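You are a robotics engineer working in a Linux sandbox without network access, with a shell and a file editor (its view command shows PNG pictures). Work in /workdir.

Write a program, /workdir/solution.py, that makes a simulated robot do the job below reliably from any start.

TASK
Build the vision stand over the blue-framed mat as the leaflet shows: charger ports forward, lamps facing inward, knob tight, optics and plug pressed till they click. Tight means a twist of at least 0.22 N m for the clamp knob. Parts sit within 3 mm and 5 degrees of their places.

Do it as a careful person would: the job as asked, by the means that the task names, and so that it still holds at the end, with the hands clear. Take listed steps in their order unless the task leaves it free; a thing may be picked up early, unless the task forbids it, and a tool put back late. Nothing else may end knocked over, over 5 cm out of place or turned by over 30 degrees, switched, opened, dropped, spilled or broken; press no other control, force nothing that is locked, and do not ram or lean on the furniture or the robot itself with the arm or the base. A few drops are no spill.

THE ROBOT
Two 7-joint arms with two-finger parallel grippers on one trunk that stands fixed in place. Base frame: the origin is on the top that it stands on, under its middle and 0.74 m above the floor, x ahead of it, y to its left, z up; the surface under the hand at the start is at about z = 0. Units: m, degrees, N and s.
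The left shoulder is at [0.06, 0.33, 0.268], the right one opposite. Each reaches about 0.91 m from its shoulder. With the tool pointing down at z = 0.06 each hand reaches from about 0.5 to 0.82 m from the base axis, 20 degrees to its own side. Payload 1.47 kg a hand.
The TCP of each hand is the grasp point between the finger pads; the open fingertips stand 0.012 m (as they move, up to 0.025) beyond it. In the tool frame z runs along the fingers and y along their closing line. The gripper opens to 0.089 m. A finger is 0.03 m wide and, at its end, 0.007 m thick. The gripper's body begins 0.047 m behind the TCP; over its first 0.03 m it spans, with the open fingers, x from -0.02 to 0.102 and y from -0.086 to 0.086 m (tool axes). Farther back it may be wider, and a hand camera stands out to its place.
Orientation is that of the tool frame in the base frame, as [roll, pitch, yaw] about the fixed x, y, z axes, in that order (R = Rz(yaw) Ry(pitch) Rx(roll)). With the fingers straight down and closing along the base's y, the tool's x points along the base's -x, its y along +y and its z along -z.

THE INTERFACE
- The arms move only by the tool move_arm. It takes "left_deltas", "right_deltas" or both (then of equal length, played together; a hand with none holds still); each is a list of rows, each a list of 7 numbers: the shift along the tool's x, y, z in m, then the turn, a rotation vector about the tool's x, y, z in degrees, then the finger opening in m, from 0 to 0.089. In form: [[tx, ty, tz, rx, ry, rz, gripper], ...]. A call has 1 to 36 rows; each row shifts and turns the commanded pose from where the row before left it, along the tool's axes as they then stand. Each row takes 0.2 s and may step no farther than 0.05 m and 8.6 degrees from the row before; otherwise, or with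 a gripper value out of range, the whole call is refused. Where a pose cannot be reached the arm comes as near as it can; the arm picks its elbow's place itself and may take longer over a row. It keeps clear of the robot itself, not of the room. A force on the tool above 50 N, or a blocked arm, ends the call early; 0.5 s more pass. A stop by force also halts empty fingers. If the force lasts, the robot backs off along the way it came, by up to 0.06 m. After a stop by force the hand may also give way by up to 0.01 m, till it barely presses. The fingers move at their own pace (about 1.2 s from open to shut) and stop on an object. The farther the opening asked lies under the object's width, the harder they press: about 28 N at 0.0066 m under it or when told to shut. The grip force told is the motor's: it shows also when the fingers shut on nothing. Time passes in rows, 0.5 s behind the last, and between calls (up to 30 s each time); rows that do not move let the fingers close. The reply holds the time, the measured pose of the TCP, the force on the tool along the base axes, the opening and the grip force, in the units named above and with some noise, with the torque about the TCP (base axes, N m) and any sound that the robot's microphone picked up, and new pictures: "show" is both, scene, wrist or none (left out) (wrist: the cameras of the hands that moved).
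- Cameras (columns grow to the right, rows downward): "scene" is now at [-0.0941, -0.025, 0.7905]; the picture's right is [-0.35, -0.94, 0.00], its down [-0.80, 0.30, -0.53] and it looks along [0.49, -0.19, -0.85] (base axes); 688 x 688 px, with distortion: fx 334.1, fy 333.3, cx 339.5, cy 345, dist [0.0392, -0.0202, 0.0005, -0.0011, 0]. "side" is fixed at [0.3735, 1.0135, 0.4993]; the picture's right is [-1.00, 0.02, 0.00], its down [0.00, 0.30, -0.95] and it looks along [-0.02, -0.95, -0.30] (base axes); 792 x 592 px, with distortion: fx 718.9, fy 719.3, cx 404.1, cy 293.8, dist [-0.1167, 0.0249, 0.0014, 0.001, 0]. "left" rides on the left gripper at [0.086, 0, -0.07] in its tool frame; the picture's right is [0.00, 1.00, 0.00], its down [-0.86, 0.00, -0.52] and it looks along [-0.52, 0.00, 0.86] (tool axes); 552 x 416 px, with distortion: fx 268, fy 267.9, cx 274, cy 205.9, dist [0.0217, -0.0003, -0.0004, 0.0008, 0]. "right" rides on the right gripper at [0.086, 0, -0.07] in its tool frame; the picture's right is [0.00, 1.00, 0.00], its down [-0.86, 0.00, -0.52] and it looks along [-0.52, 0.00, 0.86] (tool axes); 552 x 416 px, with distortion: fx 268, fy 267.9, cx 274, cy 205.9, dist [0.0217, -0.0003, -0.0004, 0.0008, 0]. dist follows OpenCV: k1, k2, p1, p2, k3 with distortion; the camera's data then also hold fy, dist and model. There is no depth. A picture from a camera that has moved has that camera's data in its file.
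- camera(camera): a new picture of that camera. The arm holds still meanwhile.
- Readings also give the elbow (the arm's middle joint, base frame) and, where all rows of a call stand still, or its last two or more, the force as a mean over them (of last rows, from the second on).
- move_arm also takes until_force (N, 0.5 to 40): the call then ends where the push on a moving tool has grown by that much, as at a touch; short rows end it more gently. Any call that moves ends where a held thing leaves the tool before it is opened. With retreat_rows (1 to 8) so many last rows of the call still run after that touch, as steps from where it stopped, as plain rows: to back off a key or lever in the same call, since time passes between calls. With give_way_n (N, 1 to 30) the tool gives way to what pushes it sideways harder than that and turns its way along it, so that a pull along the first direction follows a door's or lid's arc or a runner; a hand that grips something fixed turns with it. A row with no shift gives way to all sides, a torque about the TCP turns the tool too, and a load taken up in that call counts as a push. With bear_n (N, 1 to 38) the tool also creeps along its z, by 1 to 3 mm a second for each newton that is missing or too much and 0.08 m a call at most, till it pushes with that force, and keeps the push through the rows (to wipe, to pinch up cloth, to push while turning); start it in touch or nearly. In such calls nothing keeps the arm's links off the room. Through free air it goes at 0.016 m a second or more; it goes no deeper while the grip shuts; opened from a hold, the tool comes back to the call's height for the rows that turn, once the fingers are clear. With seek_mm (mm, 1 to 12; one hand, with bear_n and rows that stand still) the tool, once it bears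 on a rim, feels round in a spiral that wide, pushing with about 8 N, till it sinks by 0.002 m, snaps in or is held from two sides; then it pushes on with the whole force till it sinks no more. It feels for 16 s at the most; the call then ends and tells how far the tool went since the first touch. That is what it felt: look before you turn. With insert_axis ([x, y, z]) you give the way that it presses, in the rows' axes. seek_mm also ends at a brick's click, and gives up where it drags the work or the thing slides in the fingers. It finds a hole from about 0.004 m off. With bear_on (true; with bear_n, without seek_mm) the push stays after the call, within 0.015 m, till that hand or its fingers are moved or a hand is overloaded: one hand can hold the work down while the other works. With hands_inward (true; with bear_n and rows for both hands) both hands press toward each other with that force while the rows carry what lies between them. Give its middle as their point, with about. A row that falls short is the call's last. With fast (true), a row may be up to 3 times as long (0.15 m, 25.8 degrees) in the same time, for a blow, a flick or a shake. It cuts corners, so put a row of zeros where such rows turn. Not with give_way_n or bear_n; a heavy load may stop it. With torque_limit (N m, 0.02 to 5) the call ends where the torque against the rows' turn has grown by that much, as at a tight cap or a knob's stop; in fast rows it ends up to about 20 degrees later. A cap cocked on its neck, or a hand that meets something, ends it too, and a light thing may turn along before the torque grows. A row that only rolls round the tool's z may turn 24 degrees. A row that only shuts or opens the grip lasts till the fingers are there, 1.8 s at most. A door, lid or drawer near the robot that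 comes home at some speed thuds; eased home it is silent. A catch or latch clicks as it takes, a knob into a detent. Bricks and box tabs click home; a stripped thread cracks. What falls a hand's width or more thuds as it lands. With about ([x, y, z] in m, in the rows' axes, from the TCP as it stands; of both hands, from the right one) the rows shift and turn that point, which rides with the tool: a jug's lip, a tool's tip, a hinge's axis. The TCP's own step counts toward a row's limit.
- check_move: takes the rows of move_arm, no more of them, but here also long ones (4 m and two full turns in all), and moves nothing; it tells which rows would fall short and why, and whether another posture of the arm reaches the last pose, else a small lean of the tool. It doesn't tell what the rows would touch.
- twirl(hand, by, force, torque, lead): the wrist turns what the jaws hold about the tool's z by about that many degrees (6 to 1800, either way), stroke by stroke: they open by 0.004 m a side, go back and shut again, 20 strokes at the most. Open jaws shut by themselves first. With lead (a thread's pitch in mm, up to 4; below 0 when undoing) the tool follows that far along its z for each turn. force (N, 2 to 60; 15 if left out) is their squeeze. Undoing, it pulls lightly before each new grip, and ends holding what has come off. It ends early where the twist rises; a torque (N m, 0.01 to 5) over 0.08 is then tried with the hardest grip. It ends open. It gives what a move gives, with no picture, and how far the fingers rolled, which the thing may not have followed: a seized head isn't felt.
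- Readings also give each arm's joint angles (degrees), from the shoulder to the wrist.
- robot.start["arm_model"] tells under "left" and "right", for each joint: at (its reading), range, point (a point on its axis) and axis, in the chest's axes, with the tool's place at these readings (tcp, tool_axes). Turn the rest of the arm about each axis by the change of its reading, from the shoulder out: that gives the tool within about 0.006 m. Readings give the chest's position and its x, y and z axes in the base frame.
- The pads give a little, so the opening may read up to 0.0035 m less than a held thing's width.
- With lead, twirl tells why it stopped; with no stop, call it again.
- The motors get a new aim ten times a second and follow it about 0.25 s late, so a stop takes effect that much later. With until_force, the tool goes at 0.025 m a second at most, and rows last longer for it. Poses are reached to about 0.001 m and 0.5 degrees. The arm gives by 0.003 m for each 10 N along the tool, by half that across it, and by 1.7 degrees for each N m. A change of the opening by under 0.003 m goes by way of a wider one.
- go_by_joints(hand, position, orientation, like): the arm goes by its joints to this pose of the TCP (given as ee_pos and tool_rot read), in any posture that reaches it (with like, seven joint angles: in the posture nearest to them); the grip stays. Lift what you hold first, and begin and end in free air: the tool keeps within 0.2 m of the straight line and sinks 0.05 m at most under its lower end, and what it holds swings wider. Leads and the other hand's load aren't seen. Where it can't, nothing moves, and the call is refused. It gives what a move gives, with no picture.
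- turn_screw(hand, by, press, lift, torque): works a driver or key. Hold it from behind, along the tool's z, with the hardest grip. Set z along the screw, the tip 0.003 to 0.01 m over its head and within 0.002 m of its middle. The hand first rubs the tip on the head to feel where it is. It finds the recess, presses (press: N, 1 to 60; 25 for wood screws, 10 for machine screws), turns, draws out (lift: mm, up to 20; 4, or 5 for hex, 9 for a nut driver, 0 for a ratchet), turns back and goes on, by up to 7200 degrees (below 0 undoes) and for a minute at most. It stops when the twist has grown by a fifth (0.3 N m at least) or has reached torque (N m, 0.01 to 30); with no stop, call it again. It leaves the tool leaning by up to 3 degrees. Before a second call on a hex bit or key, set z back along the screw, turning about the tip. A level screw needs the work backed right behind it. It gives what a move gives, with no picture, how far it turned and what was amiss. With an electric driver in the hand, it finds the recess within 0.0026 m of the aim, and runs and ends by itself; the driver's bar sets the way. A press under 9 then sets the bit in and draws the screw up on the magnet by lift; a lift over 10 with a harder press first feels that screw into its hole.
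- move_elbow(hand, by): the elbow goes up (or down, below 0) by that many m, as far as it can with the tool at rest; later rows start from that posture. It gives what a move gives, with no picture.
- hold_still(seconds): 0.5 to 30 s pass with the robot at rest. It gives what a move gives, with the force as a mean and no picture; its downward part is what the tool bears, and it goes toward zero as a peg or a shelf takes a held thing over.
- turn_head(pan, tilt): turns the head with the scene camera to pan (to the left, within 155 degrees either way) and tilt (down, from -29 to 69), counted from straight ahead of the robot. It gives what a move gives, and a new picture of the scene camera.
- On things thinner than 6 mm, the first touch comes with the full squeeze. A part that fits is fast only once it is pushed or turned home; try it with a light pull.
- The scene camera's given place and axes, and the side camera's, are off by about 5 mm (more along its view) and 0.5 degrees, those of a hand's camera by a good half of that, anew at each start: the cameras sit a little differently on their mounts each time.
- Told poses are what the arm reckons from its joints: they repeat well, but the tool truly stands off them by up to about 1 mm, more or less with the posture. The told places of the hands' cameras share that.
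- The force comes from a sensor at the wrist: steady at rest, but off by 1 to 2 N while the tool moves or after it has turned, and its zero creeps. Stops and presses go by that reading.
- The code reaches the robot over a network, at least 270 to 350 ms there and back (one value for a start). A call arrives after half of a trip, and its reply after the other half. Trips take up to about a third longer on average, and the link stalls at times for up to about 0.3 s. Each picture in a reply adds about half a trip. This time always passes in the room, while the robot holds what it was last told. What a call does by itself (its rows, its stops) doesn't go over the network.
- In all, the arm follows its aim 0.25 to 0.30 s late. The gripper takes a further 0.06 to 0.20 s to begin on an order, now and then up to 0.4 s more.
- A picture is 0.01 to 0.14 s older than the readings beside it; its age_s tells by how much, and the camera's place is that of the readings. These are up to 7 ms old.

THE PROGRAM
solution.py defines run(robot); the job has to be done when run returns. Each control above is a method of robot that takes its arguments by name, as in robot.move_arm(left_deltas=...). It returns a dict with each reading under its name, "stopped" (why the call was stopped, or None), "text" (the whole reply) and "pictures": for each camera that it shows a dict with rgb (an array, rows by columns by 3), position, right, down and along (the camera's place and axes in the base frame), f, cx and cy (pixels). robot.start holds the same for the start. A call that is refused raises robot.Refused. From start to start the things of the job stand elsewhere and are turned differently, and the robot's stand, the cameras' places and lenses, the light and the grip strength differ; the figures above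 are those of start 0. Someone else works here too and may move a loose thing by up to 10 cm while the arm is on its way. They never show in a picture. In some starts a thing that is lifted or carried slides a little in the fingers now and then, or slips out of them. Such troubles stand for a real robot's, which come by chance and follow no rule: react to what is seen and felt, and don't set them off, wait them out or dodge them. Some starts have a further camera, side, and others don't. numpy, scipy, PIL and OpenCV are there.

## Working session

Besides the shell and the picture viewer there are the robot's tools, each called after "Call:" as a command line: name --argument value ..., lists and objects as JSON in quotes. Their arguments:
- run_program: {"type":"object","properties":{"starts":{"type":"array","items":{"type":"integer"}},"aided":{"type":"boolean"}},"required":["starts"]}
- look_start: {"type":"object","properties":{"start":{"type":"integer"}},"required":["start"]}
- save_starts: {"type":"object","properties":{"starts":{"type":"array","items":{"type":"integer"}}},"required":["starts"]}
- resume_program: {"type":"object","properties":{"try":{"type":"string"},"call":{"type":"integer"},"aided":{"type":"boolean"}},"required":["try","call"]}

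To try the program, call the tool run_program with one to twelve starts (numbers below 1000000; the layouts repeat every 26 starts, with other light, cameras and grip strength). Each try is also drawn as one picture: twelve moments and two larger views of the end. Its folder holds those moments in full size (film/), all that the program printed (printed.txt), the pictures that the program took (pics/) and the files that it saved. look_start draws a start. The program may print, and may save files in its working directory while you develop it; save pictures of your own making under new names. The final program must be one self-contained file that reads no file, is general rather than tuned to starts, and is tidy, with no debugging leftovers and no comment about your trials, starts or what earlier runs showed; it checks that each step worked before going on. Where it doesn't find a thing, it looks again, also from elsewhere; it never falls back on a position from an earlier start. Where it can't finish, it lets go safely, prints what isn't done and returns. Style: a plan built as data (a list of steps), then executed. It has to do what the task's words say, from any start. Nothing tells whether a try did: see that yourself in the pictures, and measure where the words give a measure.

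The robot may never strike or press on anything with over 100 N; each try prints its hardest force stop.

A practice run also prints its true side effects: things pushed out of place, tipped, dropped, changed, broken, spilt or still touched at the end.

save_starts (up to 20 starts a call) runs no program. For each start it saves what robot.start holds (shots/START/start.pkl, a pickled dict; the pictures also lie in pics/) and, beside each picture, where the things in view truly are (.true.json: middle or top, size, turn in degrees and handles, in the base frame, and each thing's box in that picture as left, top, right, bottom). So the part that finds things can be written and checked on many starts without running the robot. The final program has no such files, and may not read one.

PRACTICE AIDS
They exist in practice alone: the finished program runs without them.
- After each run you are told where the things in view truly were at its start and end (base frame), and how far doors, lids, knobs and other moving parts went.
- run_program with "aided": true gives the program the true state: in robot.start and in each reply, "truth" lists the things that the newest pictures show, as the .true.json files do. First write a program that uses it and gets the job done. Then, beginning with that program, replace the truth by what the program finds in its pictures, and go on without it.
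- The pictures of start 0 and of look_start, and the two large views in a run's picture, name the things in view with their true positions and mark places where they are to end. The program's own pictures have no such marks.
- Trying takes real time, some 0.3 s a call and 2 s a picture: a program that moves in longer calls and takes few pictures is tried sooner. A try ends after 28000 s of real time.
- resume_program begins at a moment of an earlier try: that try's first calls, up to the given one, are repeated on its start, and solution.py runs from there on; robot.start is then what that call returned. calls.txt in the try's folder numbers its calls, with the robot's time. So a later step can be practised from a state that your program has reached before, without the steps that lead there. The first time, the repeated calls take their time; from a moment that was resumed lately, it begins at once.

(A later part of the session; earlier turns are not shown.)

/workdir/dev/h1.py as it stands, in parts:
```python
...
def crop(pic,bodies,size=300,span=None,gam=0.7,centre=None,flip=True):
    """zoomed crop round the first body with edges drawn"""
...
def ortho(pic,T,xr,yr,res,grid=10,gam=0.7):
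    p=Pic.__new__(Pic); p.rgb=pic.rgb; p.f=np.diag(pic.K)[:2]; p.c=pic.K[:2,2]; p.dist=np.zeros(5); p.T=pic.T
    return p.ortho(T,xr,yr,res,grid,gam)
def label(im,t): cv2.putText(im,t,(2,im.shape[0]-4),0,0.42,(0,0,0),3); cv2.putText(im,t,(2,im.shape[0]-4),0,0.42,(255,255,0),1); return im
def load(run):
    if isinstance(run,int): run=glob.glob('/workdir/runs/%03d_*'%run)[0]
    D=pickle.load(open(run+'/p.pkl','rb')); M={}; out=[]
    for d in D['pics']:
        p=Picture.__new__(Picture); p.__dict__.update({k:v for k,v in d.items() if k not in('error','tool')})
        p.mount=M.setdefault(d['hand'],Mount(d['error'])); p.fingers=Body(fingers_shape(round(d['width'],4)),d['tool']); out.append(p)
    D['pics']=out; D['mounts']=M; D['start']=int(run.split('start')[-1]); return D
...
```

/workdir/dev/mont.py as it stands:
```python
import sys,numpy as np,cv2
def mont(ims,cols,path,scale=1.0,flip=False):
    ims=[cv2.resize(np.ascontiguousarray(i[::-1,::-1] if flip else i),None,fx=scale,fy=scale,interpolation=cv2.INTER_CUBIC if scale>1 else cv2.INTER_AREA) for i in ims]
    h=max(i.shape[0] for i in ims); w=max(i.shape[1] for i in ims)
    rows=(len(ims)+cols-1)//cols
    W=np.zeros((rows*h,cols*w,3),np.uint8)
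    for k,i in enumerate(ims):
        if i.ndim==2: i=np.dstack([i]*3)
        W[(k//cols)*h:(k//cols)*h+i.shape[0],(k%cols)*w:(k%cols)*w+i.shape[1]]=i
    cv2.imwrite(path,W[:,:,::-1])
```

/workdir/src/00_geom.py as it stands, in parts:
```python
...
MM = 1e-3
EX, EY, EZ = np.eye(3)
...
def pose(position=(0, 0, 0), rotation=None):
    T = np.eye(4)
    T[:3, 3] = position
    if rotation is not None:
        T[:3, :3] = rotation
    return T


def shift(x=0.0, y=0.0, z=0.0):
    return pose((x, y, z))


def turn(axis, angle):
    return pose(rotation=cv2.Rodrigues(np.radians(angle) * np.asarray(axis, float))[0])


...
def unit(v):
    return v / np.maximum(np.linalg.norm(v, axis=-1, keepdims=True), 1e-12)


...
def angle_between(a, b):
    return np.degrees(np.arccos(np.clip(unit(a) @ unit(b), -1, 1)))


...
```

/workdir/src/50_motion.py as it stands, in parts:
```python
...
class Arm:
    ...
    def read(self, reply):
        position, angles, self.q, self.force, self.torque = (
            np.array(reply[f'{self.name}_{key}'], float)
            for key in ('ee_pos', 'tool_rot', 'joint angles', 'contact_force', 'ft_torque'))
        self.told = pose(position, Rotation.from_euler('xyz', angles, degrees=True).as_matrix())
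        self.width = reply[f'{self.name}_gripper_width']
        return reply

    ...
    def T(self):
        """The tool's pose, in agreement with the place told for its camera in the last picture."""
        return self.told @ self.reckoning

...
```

Call:
run_program --starts '[3,8,10,11,16]' --aided true

```text
start 3: the program ran to its end; ended at 440 s after 191 calls; force stops 0; side effects: none; picture: runs/011_start3/film.png
truly, at the start (base frame, m): corner peg middle [0.203, -0.02, 0.015], turned 42.0 degrees; corner peg middle [0.255, 0.075, 0.015], turned -43.0 degrees; corner peg middle [0.139, 0.11, 0.015], turned -18.0 degrees; corner peg middle [0.513, 0.002, 0.015], turned 42.0 degrees; side lamp middle [0.48, 0.189, 0.032], turned -17.0 degrees; side lamp middle [0.206, 0.185, 0.032], turned 131.0 degrees; part nest middle [0.141, -0.171, 0.008], turned -40.0 degrees; demo charger middle [0.275, -0.293, 0.015], turned 53.0 degrees; column middle [0.504, -0.322, 0.085], turned 111.0 degrees; camera arm middle [0.444, -0.23, 0.01], turned -90.0 degrees; clamp collar middle [0.376, 0.204, 0.005], turned 33.0 degrees; clamp knob middle [0.492, 0.088, 0.011], turned -93.0 degrees; ring light middle [0.024, -0.226, 0.014], turned 158.0 degrees; lens middle [0.581, -0.313, 0.021], turned 35.0 degrees; camera middle [0.128, -0.049, 0.019], turned 12.0 degrees; radio plug middle [0.227, -0.147, 0.018], turned 63.0 degrees
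truly, at the end (base frame, m): corner peg middle [0.203, -0.02, 0.015], turned 42.0 degrees; corner peg middle [0.255, 0.075, 0.015], turned -43.0 degrees; corner peg middle [0.139, 0.11, 0.015], turned -18.0 degrees; corner peg middle [0.513, 0.002, 0.015], turned 42.0 degrees; side lamp middle [0.48, 0.189, 0.032], turned -17.0 degrees; side lamp middle [0.206, 0.185, 0.032], turned 131.0 degrees; part nest middle [0.141, -0.171, 0.008], turned -40.0 degrees; demo charger middle [0.275, -0.293, 0.015], turned 53.0 degrees; column middle [0.504, -0.322, 0.085], turned 111.0 degrees; camera arm middle [0.444, -0.23, 0.01], turned -90.0 degrees; clamp collar middle [0.376, 0.204, 0.005], turned 33.0 degrees; clamp knob middle [0.492, 0.088, 0.011], turned -93.0 degrees; ring light middle [0.024, -0.226, 0.014], turned 158.0 degrees; lens middle [0.581, -0.313, 0.021], turned 35.0 degrees; camera middle [0.128, -0.049, 0.019], turned 12.0 degrees; radio plug middle [0.227, -0.147, 0.018], turned 63.0 degrees
right 4 0.3 [-1.36  1.08 -0.22 -0.9  -2.91 -0.89] [336.22 -54.17  15.79]
left 4 0.29 [ 0.33 -0.31 -1.56 -2.08  1.98  0.71] [335.03 -55.07  15.9 ]
purple [[ 0.22 -0.2   0.03]]
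the right arm cannot go there: it found no way there; nothing moved
the left arm cannot go there: it found no way there; nothing moved
the left arm cannot go there: it found no way there; nothing moved
the left arm cannot go there: it found no way there; nothing moved
261.5166697502136 234.2897710800171 02:13:39

start 8: the program ran to its end; ended at 331 s after 139 calls; force stops 0; side effects: none; picture: runs/011_start8/film.png
truly, at the start (base frame, m): corner peg middle [0.158, -0.003, 0.015], turned 84.0 degrees; corner peg middle [0.171, 0.189, 0.015], turned -147.0 degrees; corner peg middle [0.066, 0.068, 0.015], turned -115.0 degrees; corner peg middle [0.107, 0.029, 0.015], turned 164.0 degrees; side lamp middle [0.124, -0.053, 0.032], turned 96.0 degrees; side lamp middle [0.148, -0.23, 0.032], turned -3.0 degrees; part nest middle [0.477, -0.335, 0.008], turned 88.0 degrees; demo charger middle [0.166, -0.309, 0.015], turned -80.0 degrees; column middle [0.562, -0.344, 0.085], turned 176.0 degrees; camera arm middle [0.358, -0.232, 0.01], turned -94.0 degrees; clamp collar middle [0.307, 0.215, 0.005], turned -103.0 degrees; clamp knob middle [0.23, 0.201, 0.011], turned 16.0 degrees; ring light middle [0.296, -0.35, 0.014], turned -49.0 degrees; lens middle [0.371, -0.348, 0.021], turned 1.0 degrees; camera middle [0.081, -0.239, 0.019], turned -93.0 degrees; radio plug middle [0.118, 0.137, 0.018], turned 14.0 degrees
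truly, at the end (base frame, m): corner peg middle [0.158, -0.003, 0.015], turned 84.0 degrees; corner peg middle [0.171, 0.189, 0.015], turned -147.0 degrees; corner peg middle [0.066, 0.068, 0.015], turned -115.0 degrees; corner peg middle [0.107, 0.029, 0.015], turned 164.0 degrees; side lamp middle [0.124, -0.053, 0.032], turned 96.0 degrees; side lamp middle [0.148, -0.23, 0.032], turned -3.0 degrees; part nest middle [0.477, -0.335, 0.008], turned 88.0 degrees; demo charger middle [0.166, -0.309, 0.015], turned -80.0 degrees; column middle [0.562, -0.344, 0.085], turned 176.0 degrees; camera arm middle [0.358, -0.232, 0.01], turned -94.0 degrees; clamp collar middle [0.278, 0.222, 0.005], turned -104.0 degrees; clamp knob middle [0.23, 0.201, 0.011], turned 16.0 degrees; ring light middle [0.296, -0.35, 0.014], turned -49.0 degrees; lens middle [0.371, -0.348, 0.021], turned 1.0 degrees; camera middle [0.081, -0.239, 0.019], turned -93.0 degrees; radio plug middle [0.118, 0.137, 0.018], turned 14.0 degrees
right 4 0.42 [-0.4   1.58 -3.98 -2.29  1.39  1.24] [284.84 -55.87  16.13]
left 4 0.27 [ 0.13  2.49 -6.58  1.48 -2.09  0.22] [285.64 -55.49  15.86]
purple [[0.47 0.01 0.03]]
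the right arm cannot go there: it found no way there; nothing moved
the right arm has no clear way
194.942307472229 172.82935214042664 02:12:35

start 10: the program ran to its end; ended at 436 s after 177 calls; force stops 0; side effects: none; picture: runs/011_start10/film.png
truly, at the start (base frame, m): corner peg middle [0.155, -0.006, 0.015], turned -28.0 degrees; corner peg middle [0.34, 0.164, 0.015], turned 83.0 degrees; corner peg middle [0.493, 0.125, 0.015], turned 49.0 degrees; corner peg middle [0.156, -0.052, 0.015], turned -145.0 degrees; side lamp middle [0.411, 0.165, 0.032], turned -105.0 degrees; side lamp middle [0.513, -0.057, 0.032], turned -5.0 degrees; part nest middle [0.247, -0.288, 0.008], turned -163.0 degrees; demo charger middle [0.277, -0.37, 0.015], turned 1.0 degrees; column middle [0.21, -0.401, 0.085], turned -134.0 degrees; camera arm middle [0.571, -0.388, 0.01], turned 105.0 degrees; clamp collar middle [0.489, 0.168, 0.005], turned -10.0 degrees; clamp knob middle [0.483, 0.04, 0.011], turned -91.0 degrees; ring light middle [0.194, -0.168, 0.014], turned -82.0 degrees; lens middle [0.422, -0.305, 0.021], turned 15.0 degrees; camera middle [0.116, -0.14, 0.019], turned 101.0 degrees; radio plug middle [0.116, 0.128, 0.018], turned 82.0 degrees
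truly, at the end (base frame, m): corner peg middle [0.155, -0.006, 0.015], turned -28.0 degrees; corner peg middle [0.34, 0.164, 0.015], turned 83.0 degrees; corner peg middle [0.493, 0.125, 0.015], turned 49.0 degrees; corner peg middle [0.156, -0.052, 0.015], turned -145.0 degrees; side lamp middle [0.411, 0.165, 0.032], turned -105.0 degrees; side lamp middle [0.513, -0.057, 0.032], turned -5.0 degrees; part nest middle [0.247, -0.288, 0.008], turned -163.0 degrees; demo charger middle [0.277, -0.37, 0.015], turned 1.0 degrees; column middle [0.21, -0.401, 0.085], turned -134.0 degrees; camera arm middle [0.571, -0.388, 0.01], turned 105.0 degrees; clamp collar middle [0.489, 0.168, 0.005], turned -10.0 degrees; clamp knob middle [0.483, 0.04, 0.011], turned -91.0 degrees; ring light middle [0.132, -0.225, 0.014], turned -79.0 degrees; lens middle [0.422, -0.305, 0.021], turned 15.0 degrees; camera middle [0.116, -0.14, 0.019], turned 101.0 degrees; radio plug middle [0.116, 0.128, 0.018], turned 82.0 degrees
right 4 0.3 [ 3.61  1.01  4.07  0.05 -0.08 -1.94] [ 333.94 -105.69   16.12]
left 4 0.32 [ 1.93 -0.77 -2.15 -0.71  0.83 -0.2 ] [ 334.44 -104.55   16.03]
purple [[0.36 0.03 0.03]]
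the right arm has no clear way
the left arm cannot go there: it found no way there; nothing moved
254.76052355766296 226.91859197616577 02:13:32

start 11: the program ran to its end; ended at 468 s after 203 calls; force stops 0; side effects: none; picture: runs/011_start11/film.png
truly, at the start (base frame, m): corner peg middle [0.125, 0.125, 0.015], turned -3.0 degrees; corner peg middle [0.467, 0.122, 0.015], turned 138.0 degrees; corner peg middle [0.172, 0.1, 0.015], turned -72.0 degrees; corner peg middle [0.183, -0.228, 0.015], turned 78.0 degrees; side lamp middle [0.15, -0.041, 0.032], turned 98.0 degrees; side lamp middle [0.202, -0.001, 0.032], turned -2.0 degrees; part nest middle [0.079, -0.126, 0.008], turned -54.0 degrees; demo charger middle [0.376, -0.363, 0.015], turned -58.0 degrees; column middle [0.502, -0.132, 0.085], turned -54.0 degrees; camera arm middle [0.444, -0.28, 0.01], turned -90.0 degrees; clamp collar middle [0.142, 0.182, 0.005], turned -162.0 degrees; clamp knob middle [0.541, 0.178, 0.011], turned -68.0 degrees; ring light middle [0.247, -0.263, 0.014], turned 80.0 degrees; lens middle [0.19, -0.352, 0.021], turned -40.0 degrees; camera middle [0.52, -0.372, 0.019], turned 1.0 degrees; radio plug middle [0.122, 0.004, 0.018], turned 119.0 degrees
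truly, at the end (base frame, m): corner peg middle [0.125, 0.125, 0.015], turned -3.0 degrees; corner peg middle [0.467, 0.122, 0.015], turned 138.0 degrees; corner peg middle [0.172, 0.1, 0.015], turned -72.0 degrees; corner peg middle [0.183, -0.228, 0.015], turned 78.0 degrees; side lamp middle [0.15, -0.041, 0.032], turned 98.0 degrees; side lamp middle [0.202, -0.001, 0.032], turned -2.0 degrees; part nest middle [0.079, -0.126, 0.008], turned -54.0 degrees; demo charger middle [0.376, -0.363, 0.015], turned -58.0 degrees; column middle [0.502, -0.132, 0.085], turned -54.0 degrees; camera arm middle [0.444, -0.28, 0.01], turned -90.0 degrees; clamp collar middle [0.142, 0.182, 0.005], turned -162.0 degrees; clamp knob middle [0.541, 0.178, 0.011], turned -68.0 degrees; ring light middle [0.247, -0.263, 0.014], turned 80.0 degrees; lens middle [0.19, -0.352, 0.021], turned -40.0 degrees; camera middle [0.52, -0.372, 0.019], turned 1.0 degrees; radio plug middle [0.122, 0.004, 0.018], turned 119.0 degrees
right 4 0.28 [-0.8  -2.46 -5.07  3.56 -1.33 -0.67] [ 334.77 -106.27   15.77]
left 4 0.28 [-0.63  0.68 -5.6  -4.8  -0.98  1.46] [ 333.61 -104.67   15.95]
purple [[0.39 0.15 0.03]]
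the right arm cannot go there: it found no way there; nothing moved
the left arm cannot go there: it found no way there; nothing moved
270.5947058200836 246.69134736061096 02:13:49

start 16: the program ran to its end; ended at 353 s after 156 calls; force stops 0; side effects: none; picture: runs/011_start16/film.png
truly, at the start (base frame, m): corner peg middle [0.145, -0.102, 0.015], turned 39.0 degrees; corner peg middle [0.361, -0.037, 0.015], turned -126.0 degrees; corner peg middle [0.414, -0.023, 0.015], turned -86.0 degrees; corner peg middle [0.131, -0.148, 0.015], turned -49.0 degrees; side lamp middle [0.109, -0.208, 0.032], turned -42.0 degrees; side lamp middle [0.117, -0.055, 0.032], turned -89.0 degrees; part nest middle [0.145, -0.463, 0.008], turned -74.0 degrees; demo charger middle [0.305, -0.496, 0.015], turned 46.0 degrees; column middle [0.414, -0.619, 0.085], turned -178.0 degrees; camera arm middle [0.444, -0.48, 0.01], turned -90.0 degrees; clamp collar middle [0.498, -0.243, 0.005], turned -157.0 degrees; clamp knob middle [0.487, -0.059, 0.011], turned 120.0 degrees; ring light middle [0.03, -0.551, 0.014], turned 110.0 degrees; lens middle [0.442, -0.553, 0.021], turned 113.0 degrees; camera middle [0.336, -0.583, 0.019], turned 24.0 degrees; radio plug middle [0.163, -0.29, 0.018], turned 71.0 degrees
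truly, at the end (base frame, m): corner peg middle [0.145, -0.102, 0.015], turned 39.0 degrees; corner peg middle [0.361, -0.037, 0.015], turned -126.0 degrees; corner peg middle [0.414, -0.023, 0.015], turned -86.0 degrees; corner peg middle [0.131, -0.148, 0.015], turned -49.0 degrees; side lamp middle [0.109, -0.208, 0.032], turned -42.0 degrees; side lamp middle [0.117, -0.055, 0.032], turned -89.0 degrees; part nest middle [0.145, -0.463, 0.008], turned -74.0 degrees; demo charger middle [0.305, -0.496, 0.015], turned 46.0 degrees; column middle [0.414, -0.619, 0.085], turned -178.0 degrees; camera arm middle [0.444, -0.48, 0.01], turned -90.0 degrees; clamp collar middle [0.498, -0.243, 0.005], turned -157.0 degrees; clamp knob middle [0.487, -0.059, 0.011], turned 120.0 degrees; ring light middle [0.03, -0.551, 0.014], turned 110.0 degrees; lens middle [0.442, -0.553, 0.021], turned 113.0 degrees; camera middle [0.336, -0.583, 0.019], turned 24.0 degrees; radio plug middle [0.163, -0.29, 0.018], turned 71.0 degrees
right 4 0.34 [ 2.18 -0.21  0.19  2.24  1.36 -0.35] [ 336.08 -305.25   15.77]
the left arm cannot go there: it found no way there; nothing moved
left 3 0.27 [-2.04 -1.25 -2.8  -0.91 -3.26 -0.44] [ 335.25 -305.48   15.96]
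purple [[ 0.23 -0.19  0.03]]
the left arm cannot go there: it found no way there; nothing moved
199.0653576850891 175.1256833076477 02:12:50
```

```bash
cd /workdir && grep -h REFUSED runs/011_*/log.txt; cat > dev/t_cu.py <<'E'
exec(open('dev/h1.py').read())
DS=[load(r) for r in sorted(glob.glob('runs/011_*'))]
def show(names,n,size=300,cols=6,path='pics/a.png'):
    ims=[]
    for nm in names:
        ps=[(D['start'],i,p) for D in DS for i,p in enumerate(D['pics']) if p.tag==nm]
        ps.sort(key=lambda a:-a[2].T[2,2])
        for k in np.linspace(0,len(ps)-1,n).round().astype(int):
            s,i,p=ps[k]; t=p.extra
            ims.append(label(crop(p,[],size,np.linalg.norm(t['size'])*0.52,0.6,np.array(t['centre']),flip=p.T[2,1]>0),f'{s}/{i} {np.degrees(np.arccos(-p.T[2,2])):.0f}'))
    mont(ims,cols,path)
if __name__=='__main__': show(sys.argv[2:],int(sys.argv[1]))
E
python3 dev/t_cu.py 6 'pin' 'radio plug' 'lens' 'ring light' 'camera'
```

```text
  #136 go_by_joints l  REFUSED [ 87.26  38.05 -10.78 100.2  -35.41  30.51 -94.5 ] it found no way there; nothing moved
  #36 go_by_joints r  REFUSED [  44.61   49.65   46.51   93.67  -36.92   65.83 -157.5 ] it found no way there; nothing moved
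  #150 go_by_joints l  REFUSED [  28.45   27.84   68.97   77.19  -65.89  105.99 -155.84] it found no way there; nothing moved
  #23 go_by_joints l  REFUSED [  74.01   50.12  -13.32   46.34   15.45   87.69 -122.5 ] it found no way there; nothing moved
  #84 go_by_joints l  REFUSED [ 50.81  88.69  74.35  46.79 -48.71  50.95 129.5 ] it found no way there; nothing moved
  #56 go_by_joints r  REFUSED [  36.28   49.61   51.7    89.14  -37.59   72.72 -157.5 ] it found no way there; nothing moved
  #113 go_by_joints l  REFUSED [  64.29   34.21   16.56  101.16   -6.91   56.64 -157.5 ] it found no way there; nothing moved
  #138 go_by_joints l  REFUSED [ 167.      8.14  -42.6   102.05   -3.73   58.7  -129.88] it found no way there; nothing moved
  #139 go_by_joints l  REFUSED [ 146.27  -61.04   -5.45  102.22   53.78   72.27 -121.05] it found no way there; nothing moved
  #40 go_by_joints r  REFUSED [ 86.14  37.05 -16.11  79.84   6.04  74.89 157.89] it found no way there; nothing moved
```

View /workdir/pics/a.png

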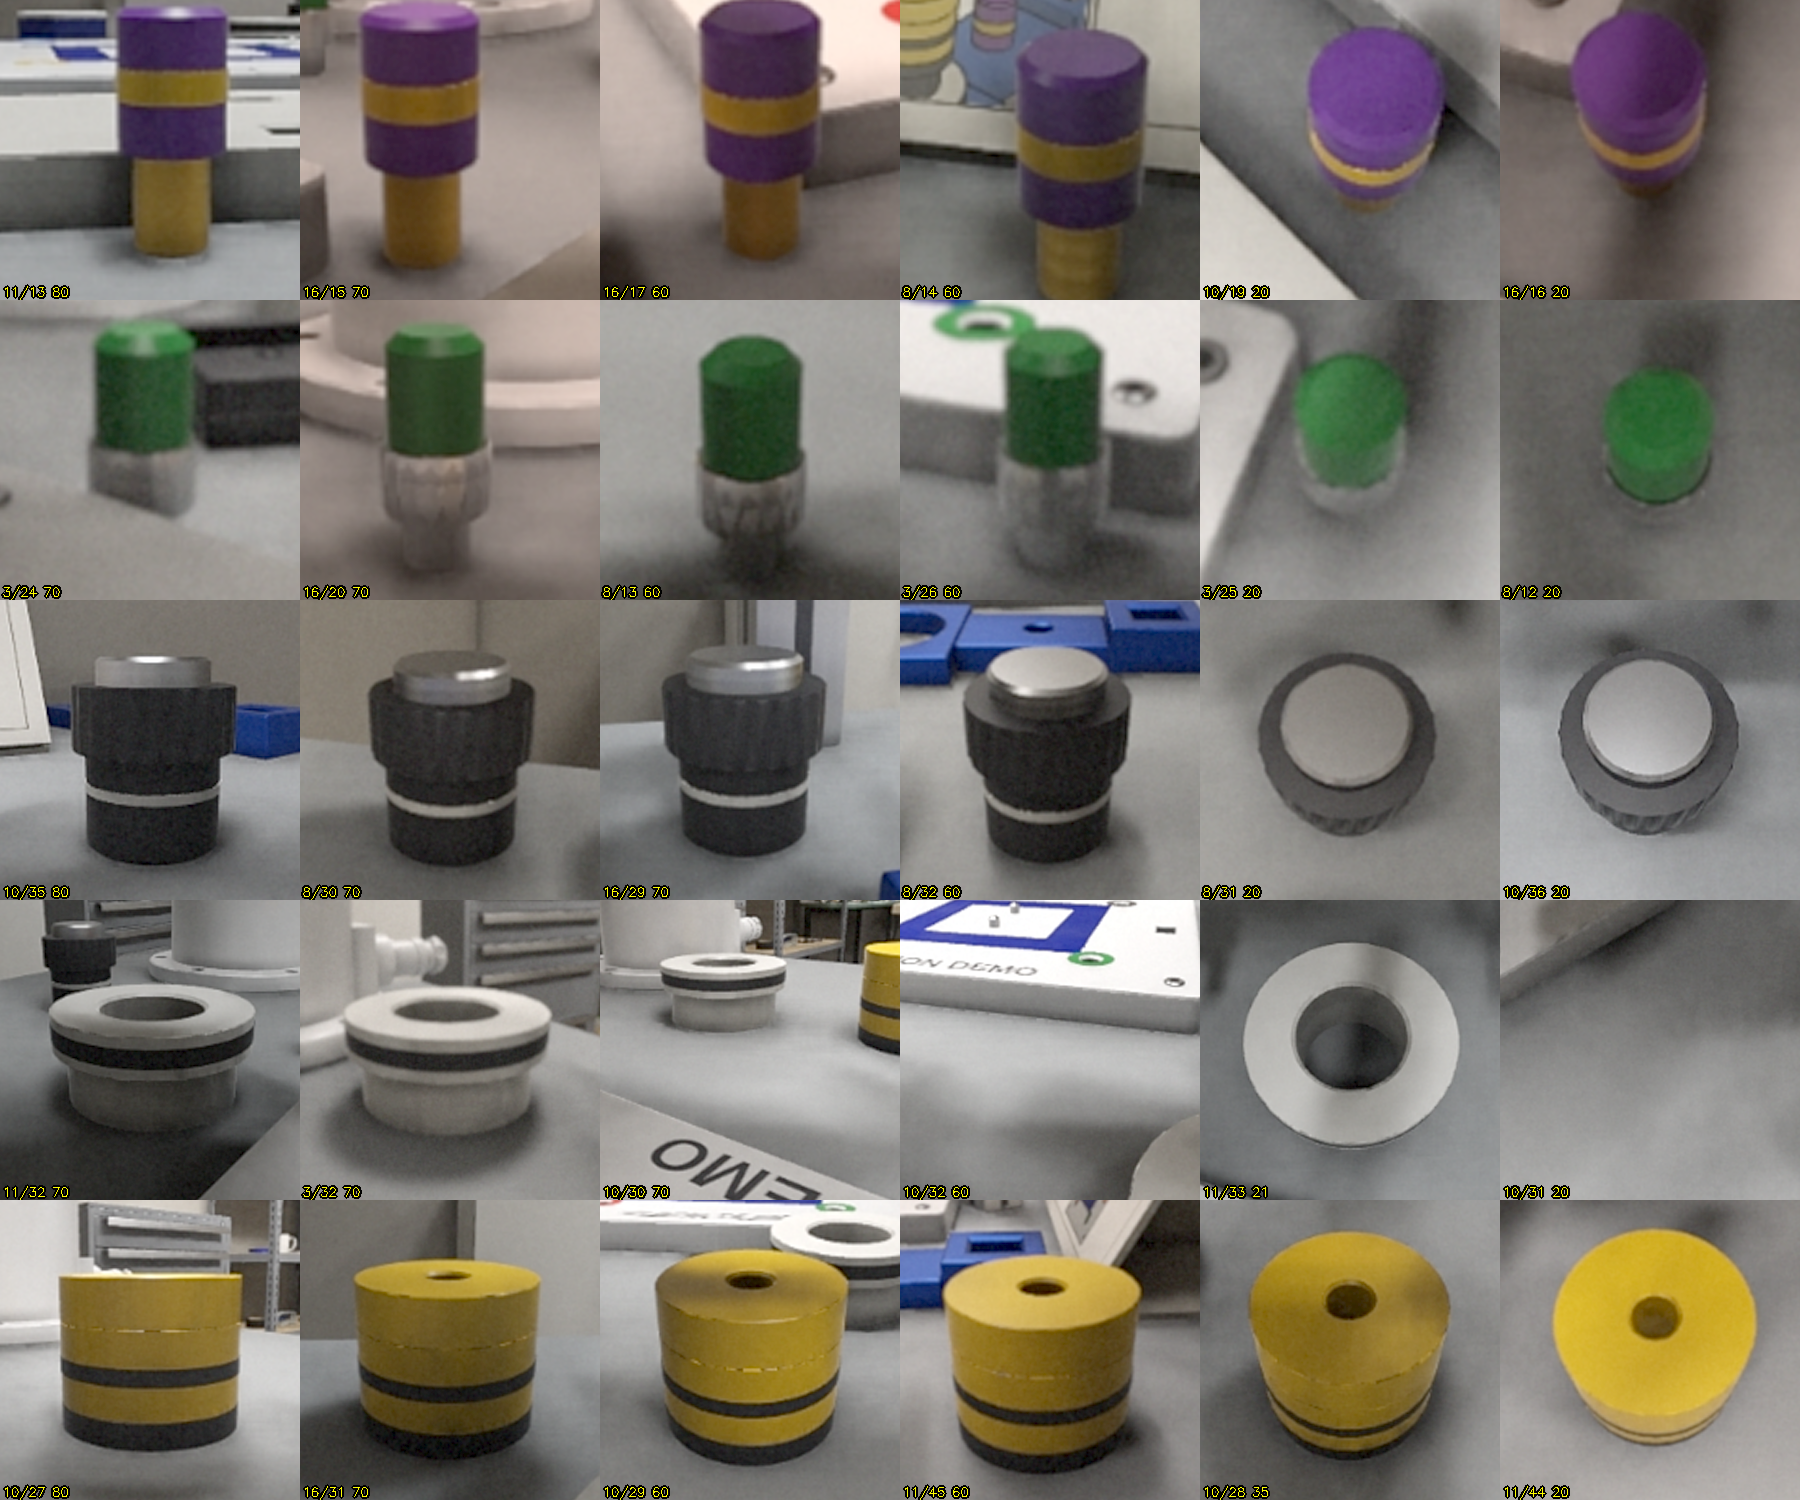

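```bash
cd /workdir && python3 dev/t_cu.py 6 'corner peg' 'side lamp' 'part nest' 'clamp collar' 'clamp knob'; cp pics/a.png pics/b.png; python3 - <<'E'
__name__='x'
exec(open('/workdir/dev/t_cu.py').read())
show(['column','camera arm'],8,450,4)
E
```

```text
(no output)
```

View /workdir/pics/b.png

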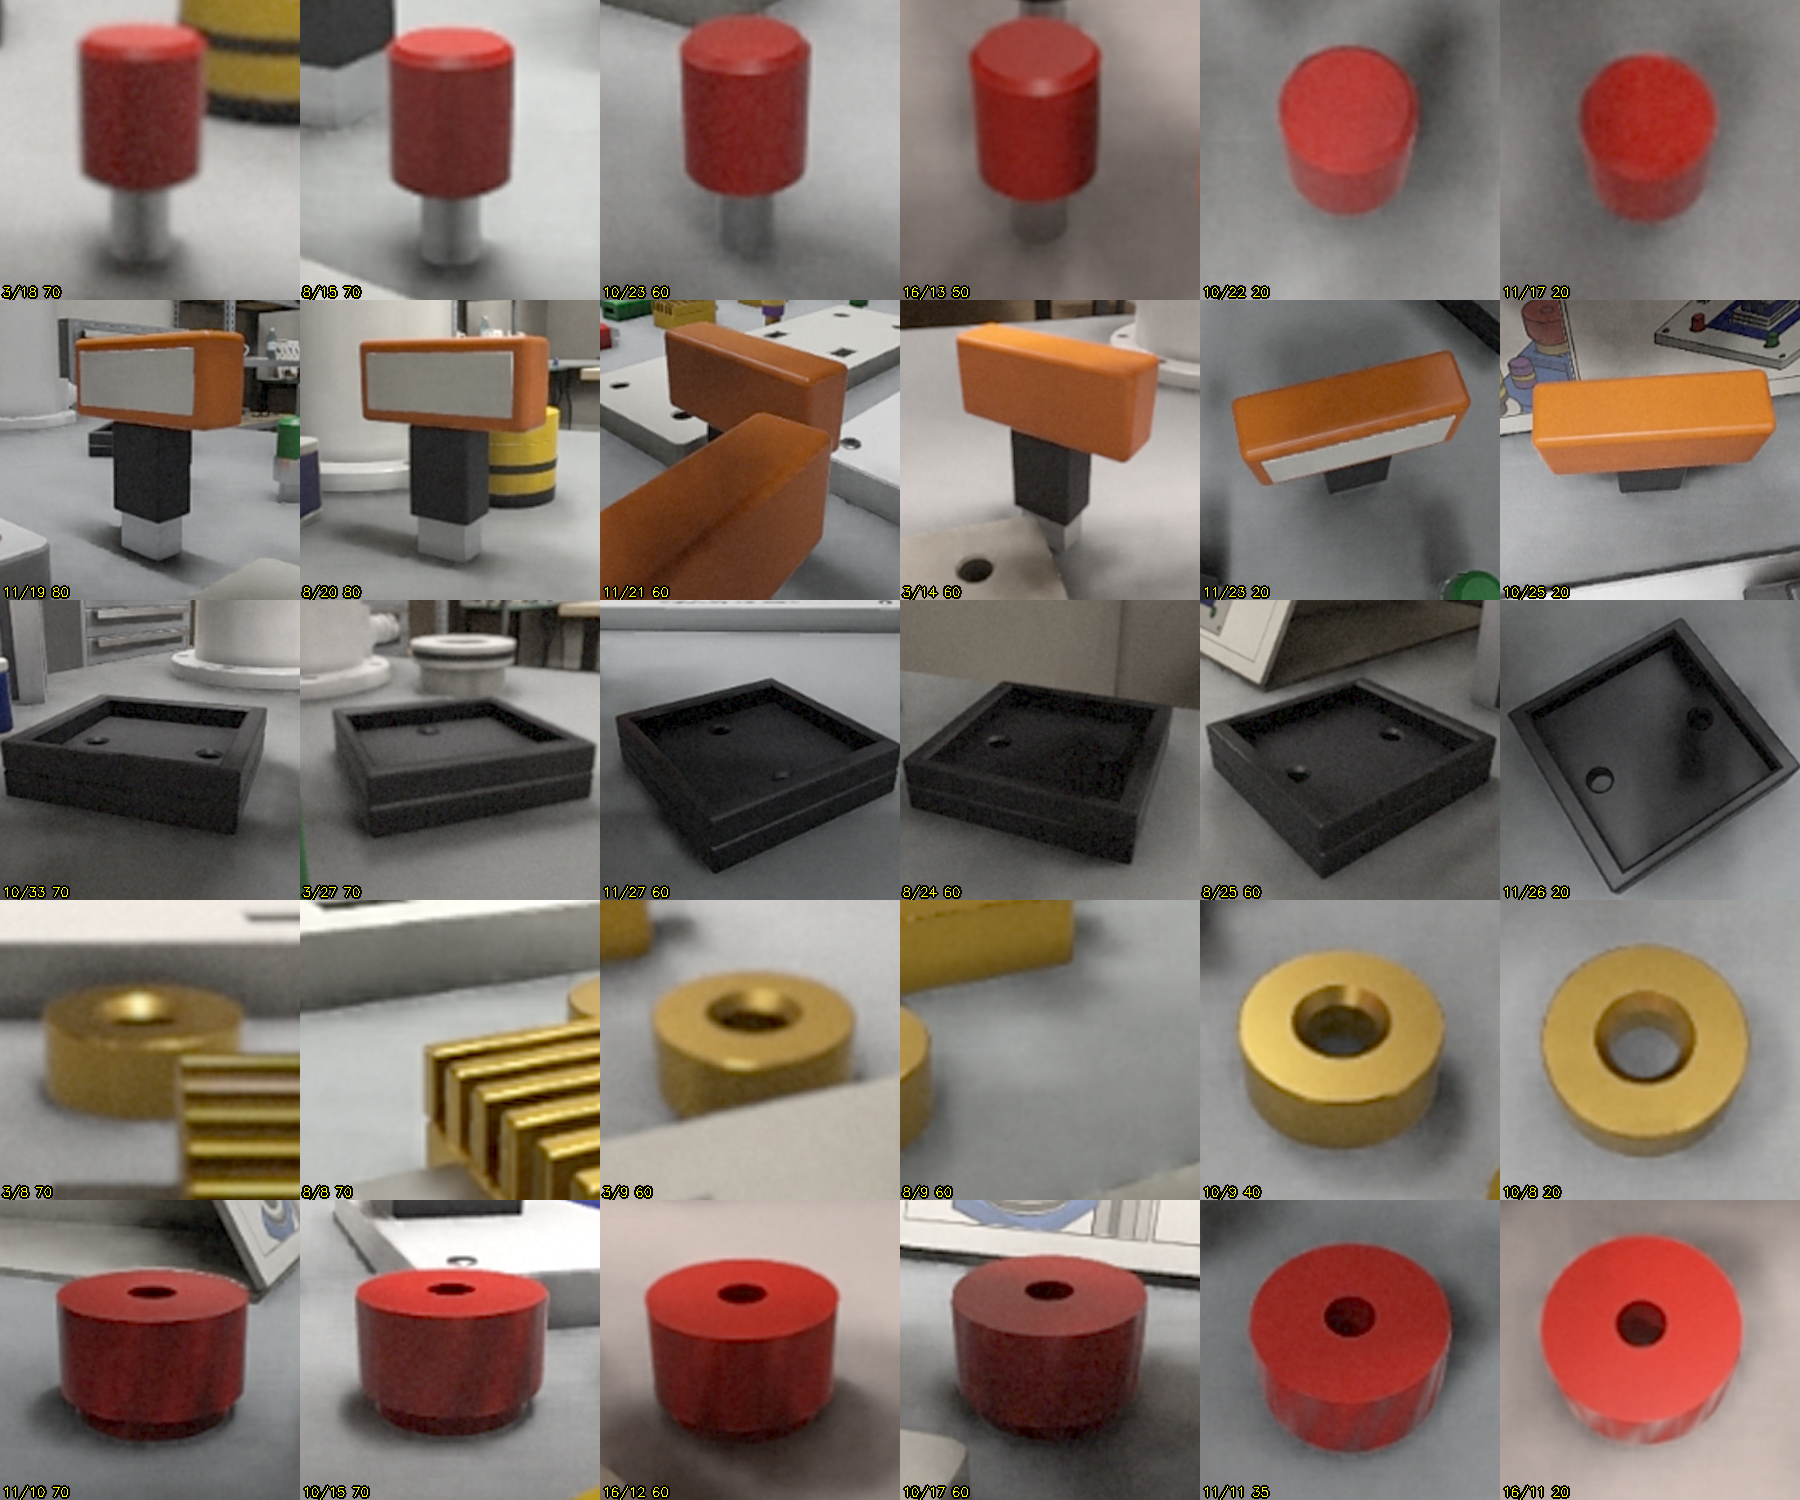

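View /workdir/pics/a.png

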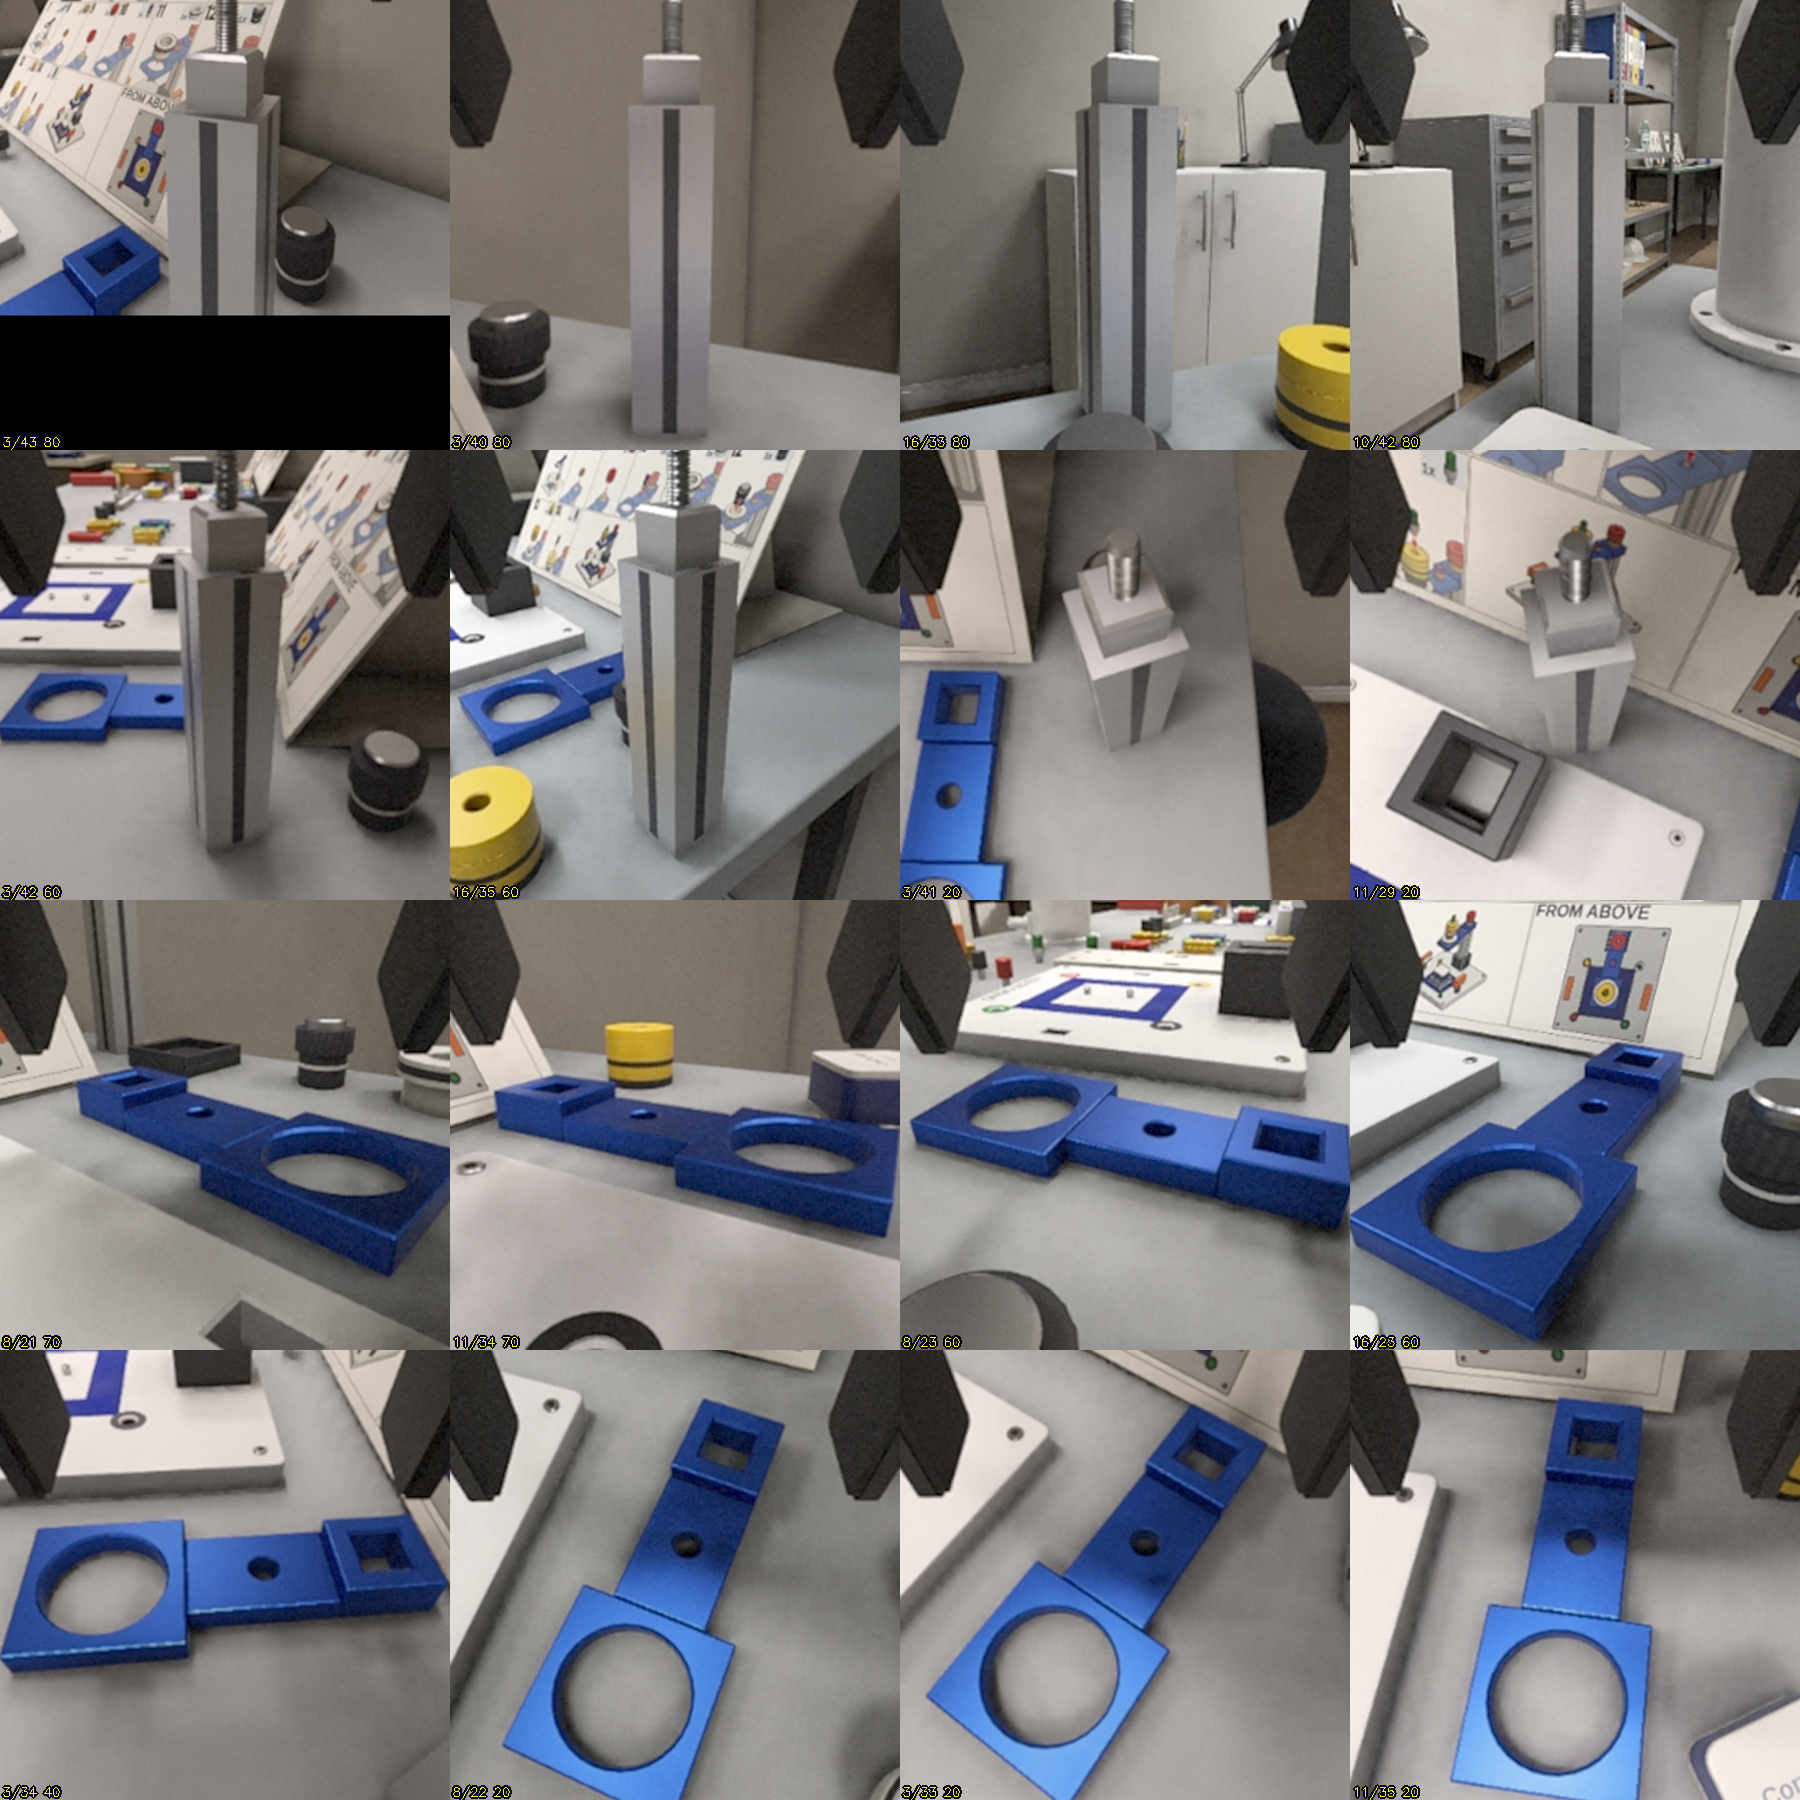

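```bash
cd /workdir && python3 - <<'E'
__name__='x'
exec(open('/workdir/dev/t_cu.py').read())
ims=[]
for D in DS:
    ps=[p for p in D['pics'] if p.tag=='demo charger']
    t=ps[0].extra; T=pose([*t['centre'][:2],0])@turn(EZ,t['yaw'])
    for k in range(5):
        F=T@turn(EZ,90*k)@shift((26 if k%2==0 else 25)*MM,0,0.015)@turn(EZ,90)@turn(EX,90) if k<4 else T@shift(z=0.03)
        p=max(ps,key=lambda p:unit(p.eye-F[:3,3])@F[:3,2])
        ims.append(label(ortho(p,F,(-30,30),(-28,28),0.18,10,0.6),f"{D['start']} {['+x','+y','-x','-y','top'][k]} {angle_between(p.eye-F[:3,3],F[:3,2]):.0f}"))
mont(ims,5,'pics/a.png')
E
```

```text
Traceback (most recent call last):
  File "<stdin>", line 6, in <module>
IndexError: list index out of range
```

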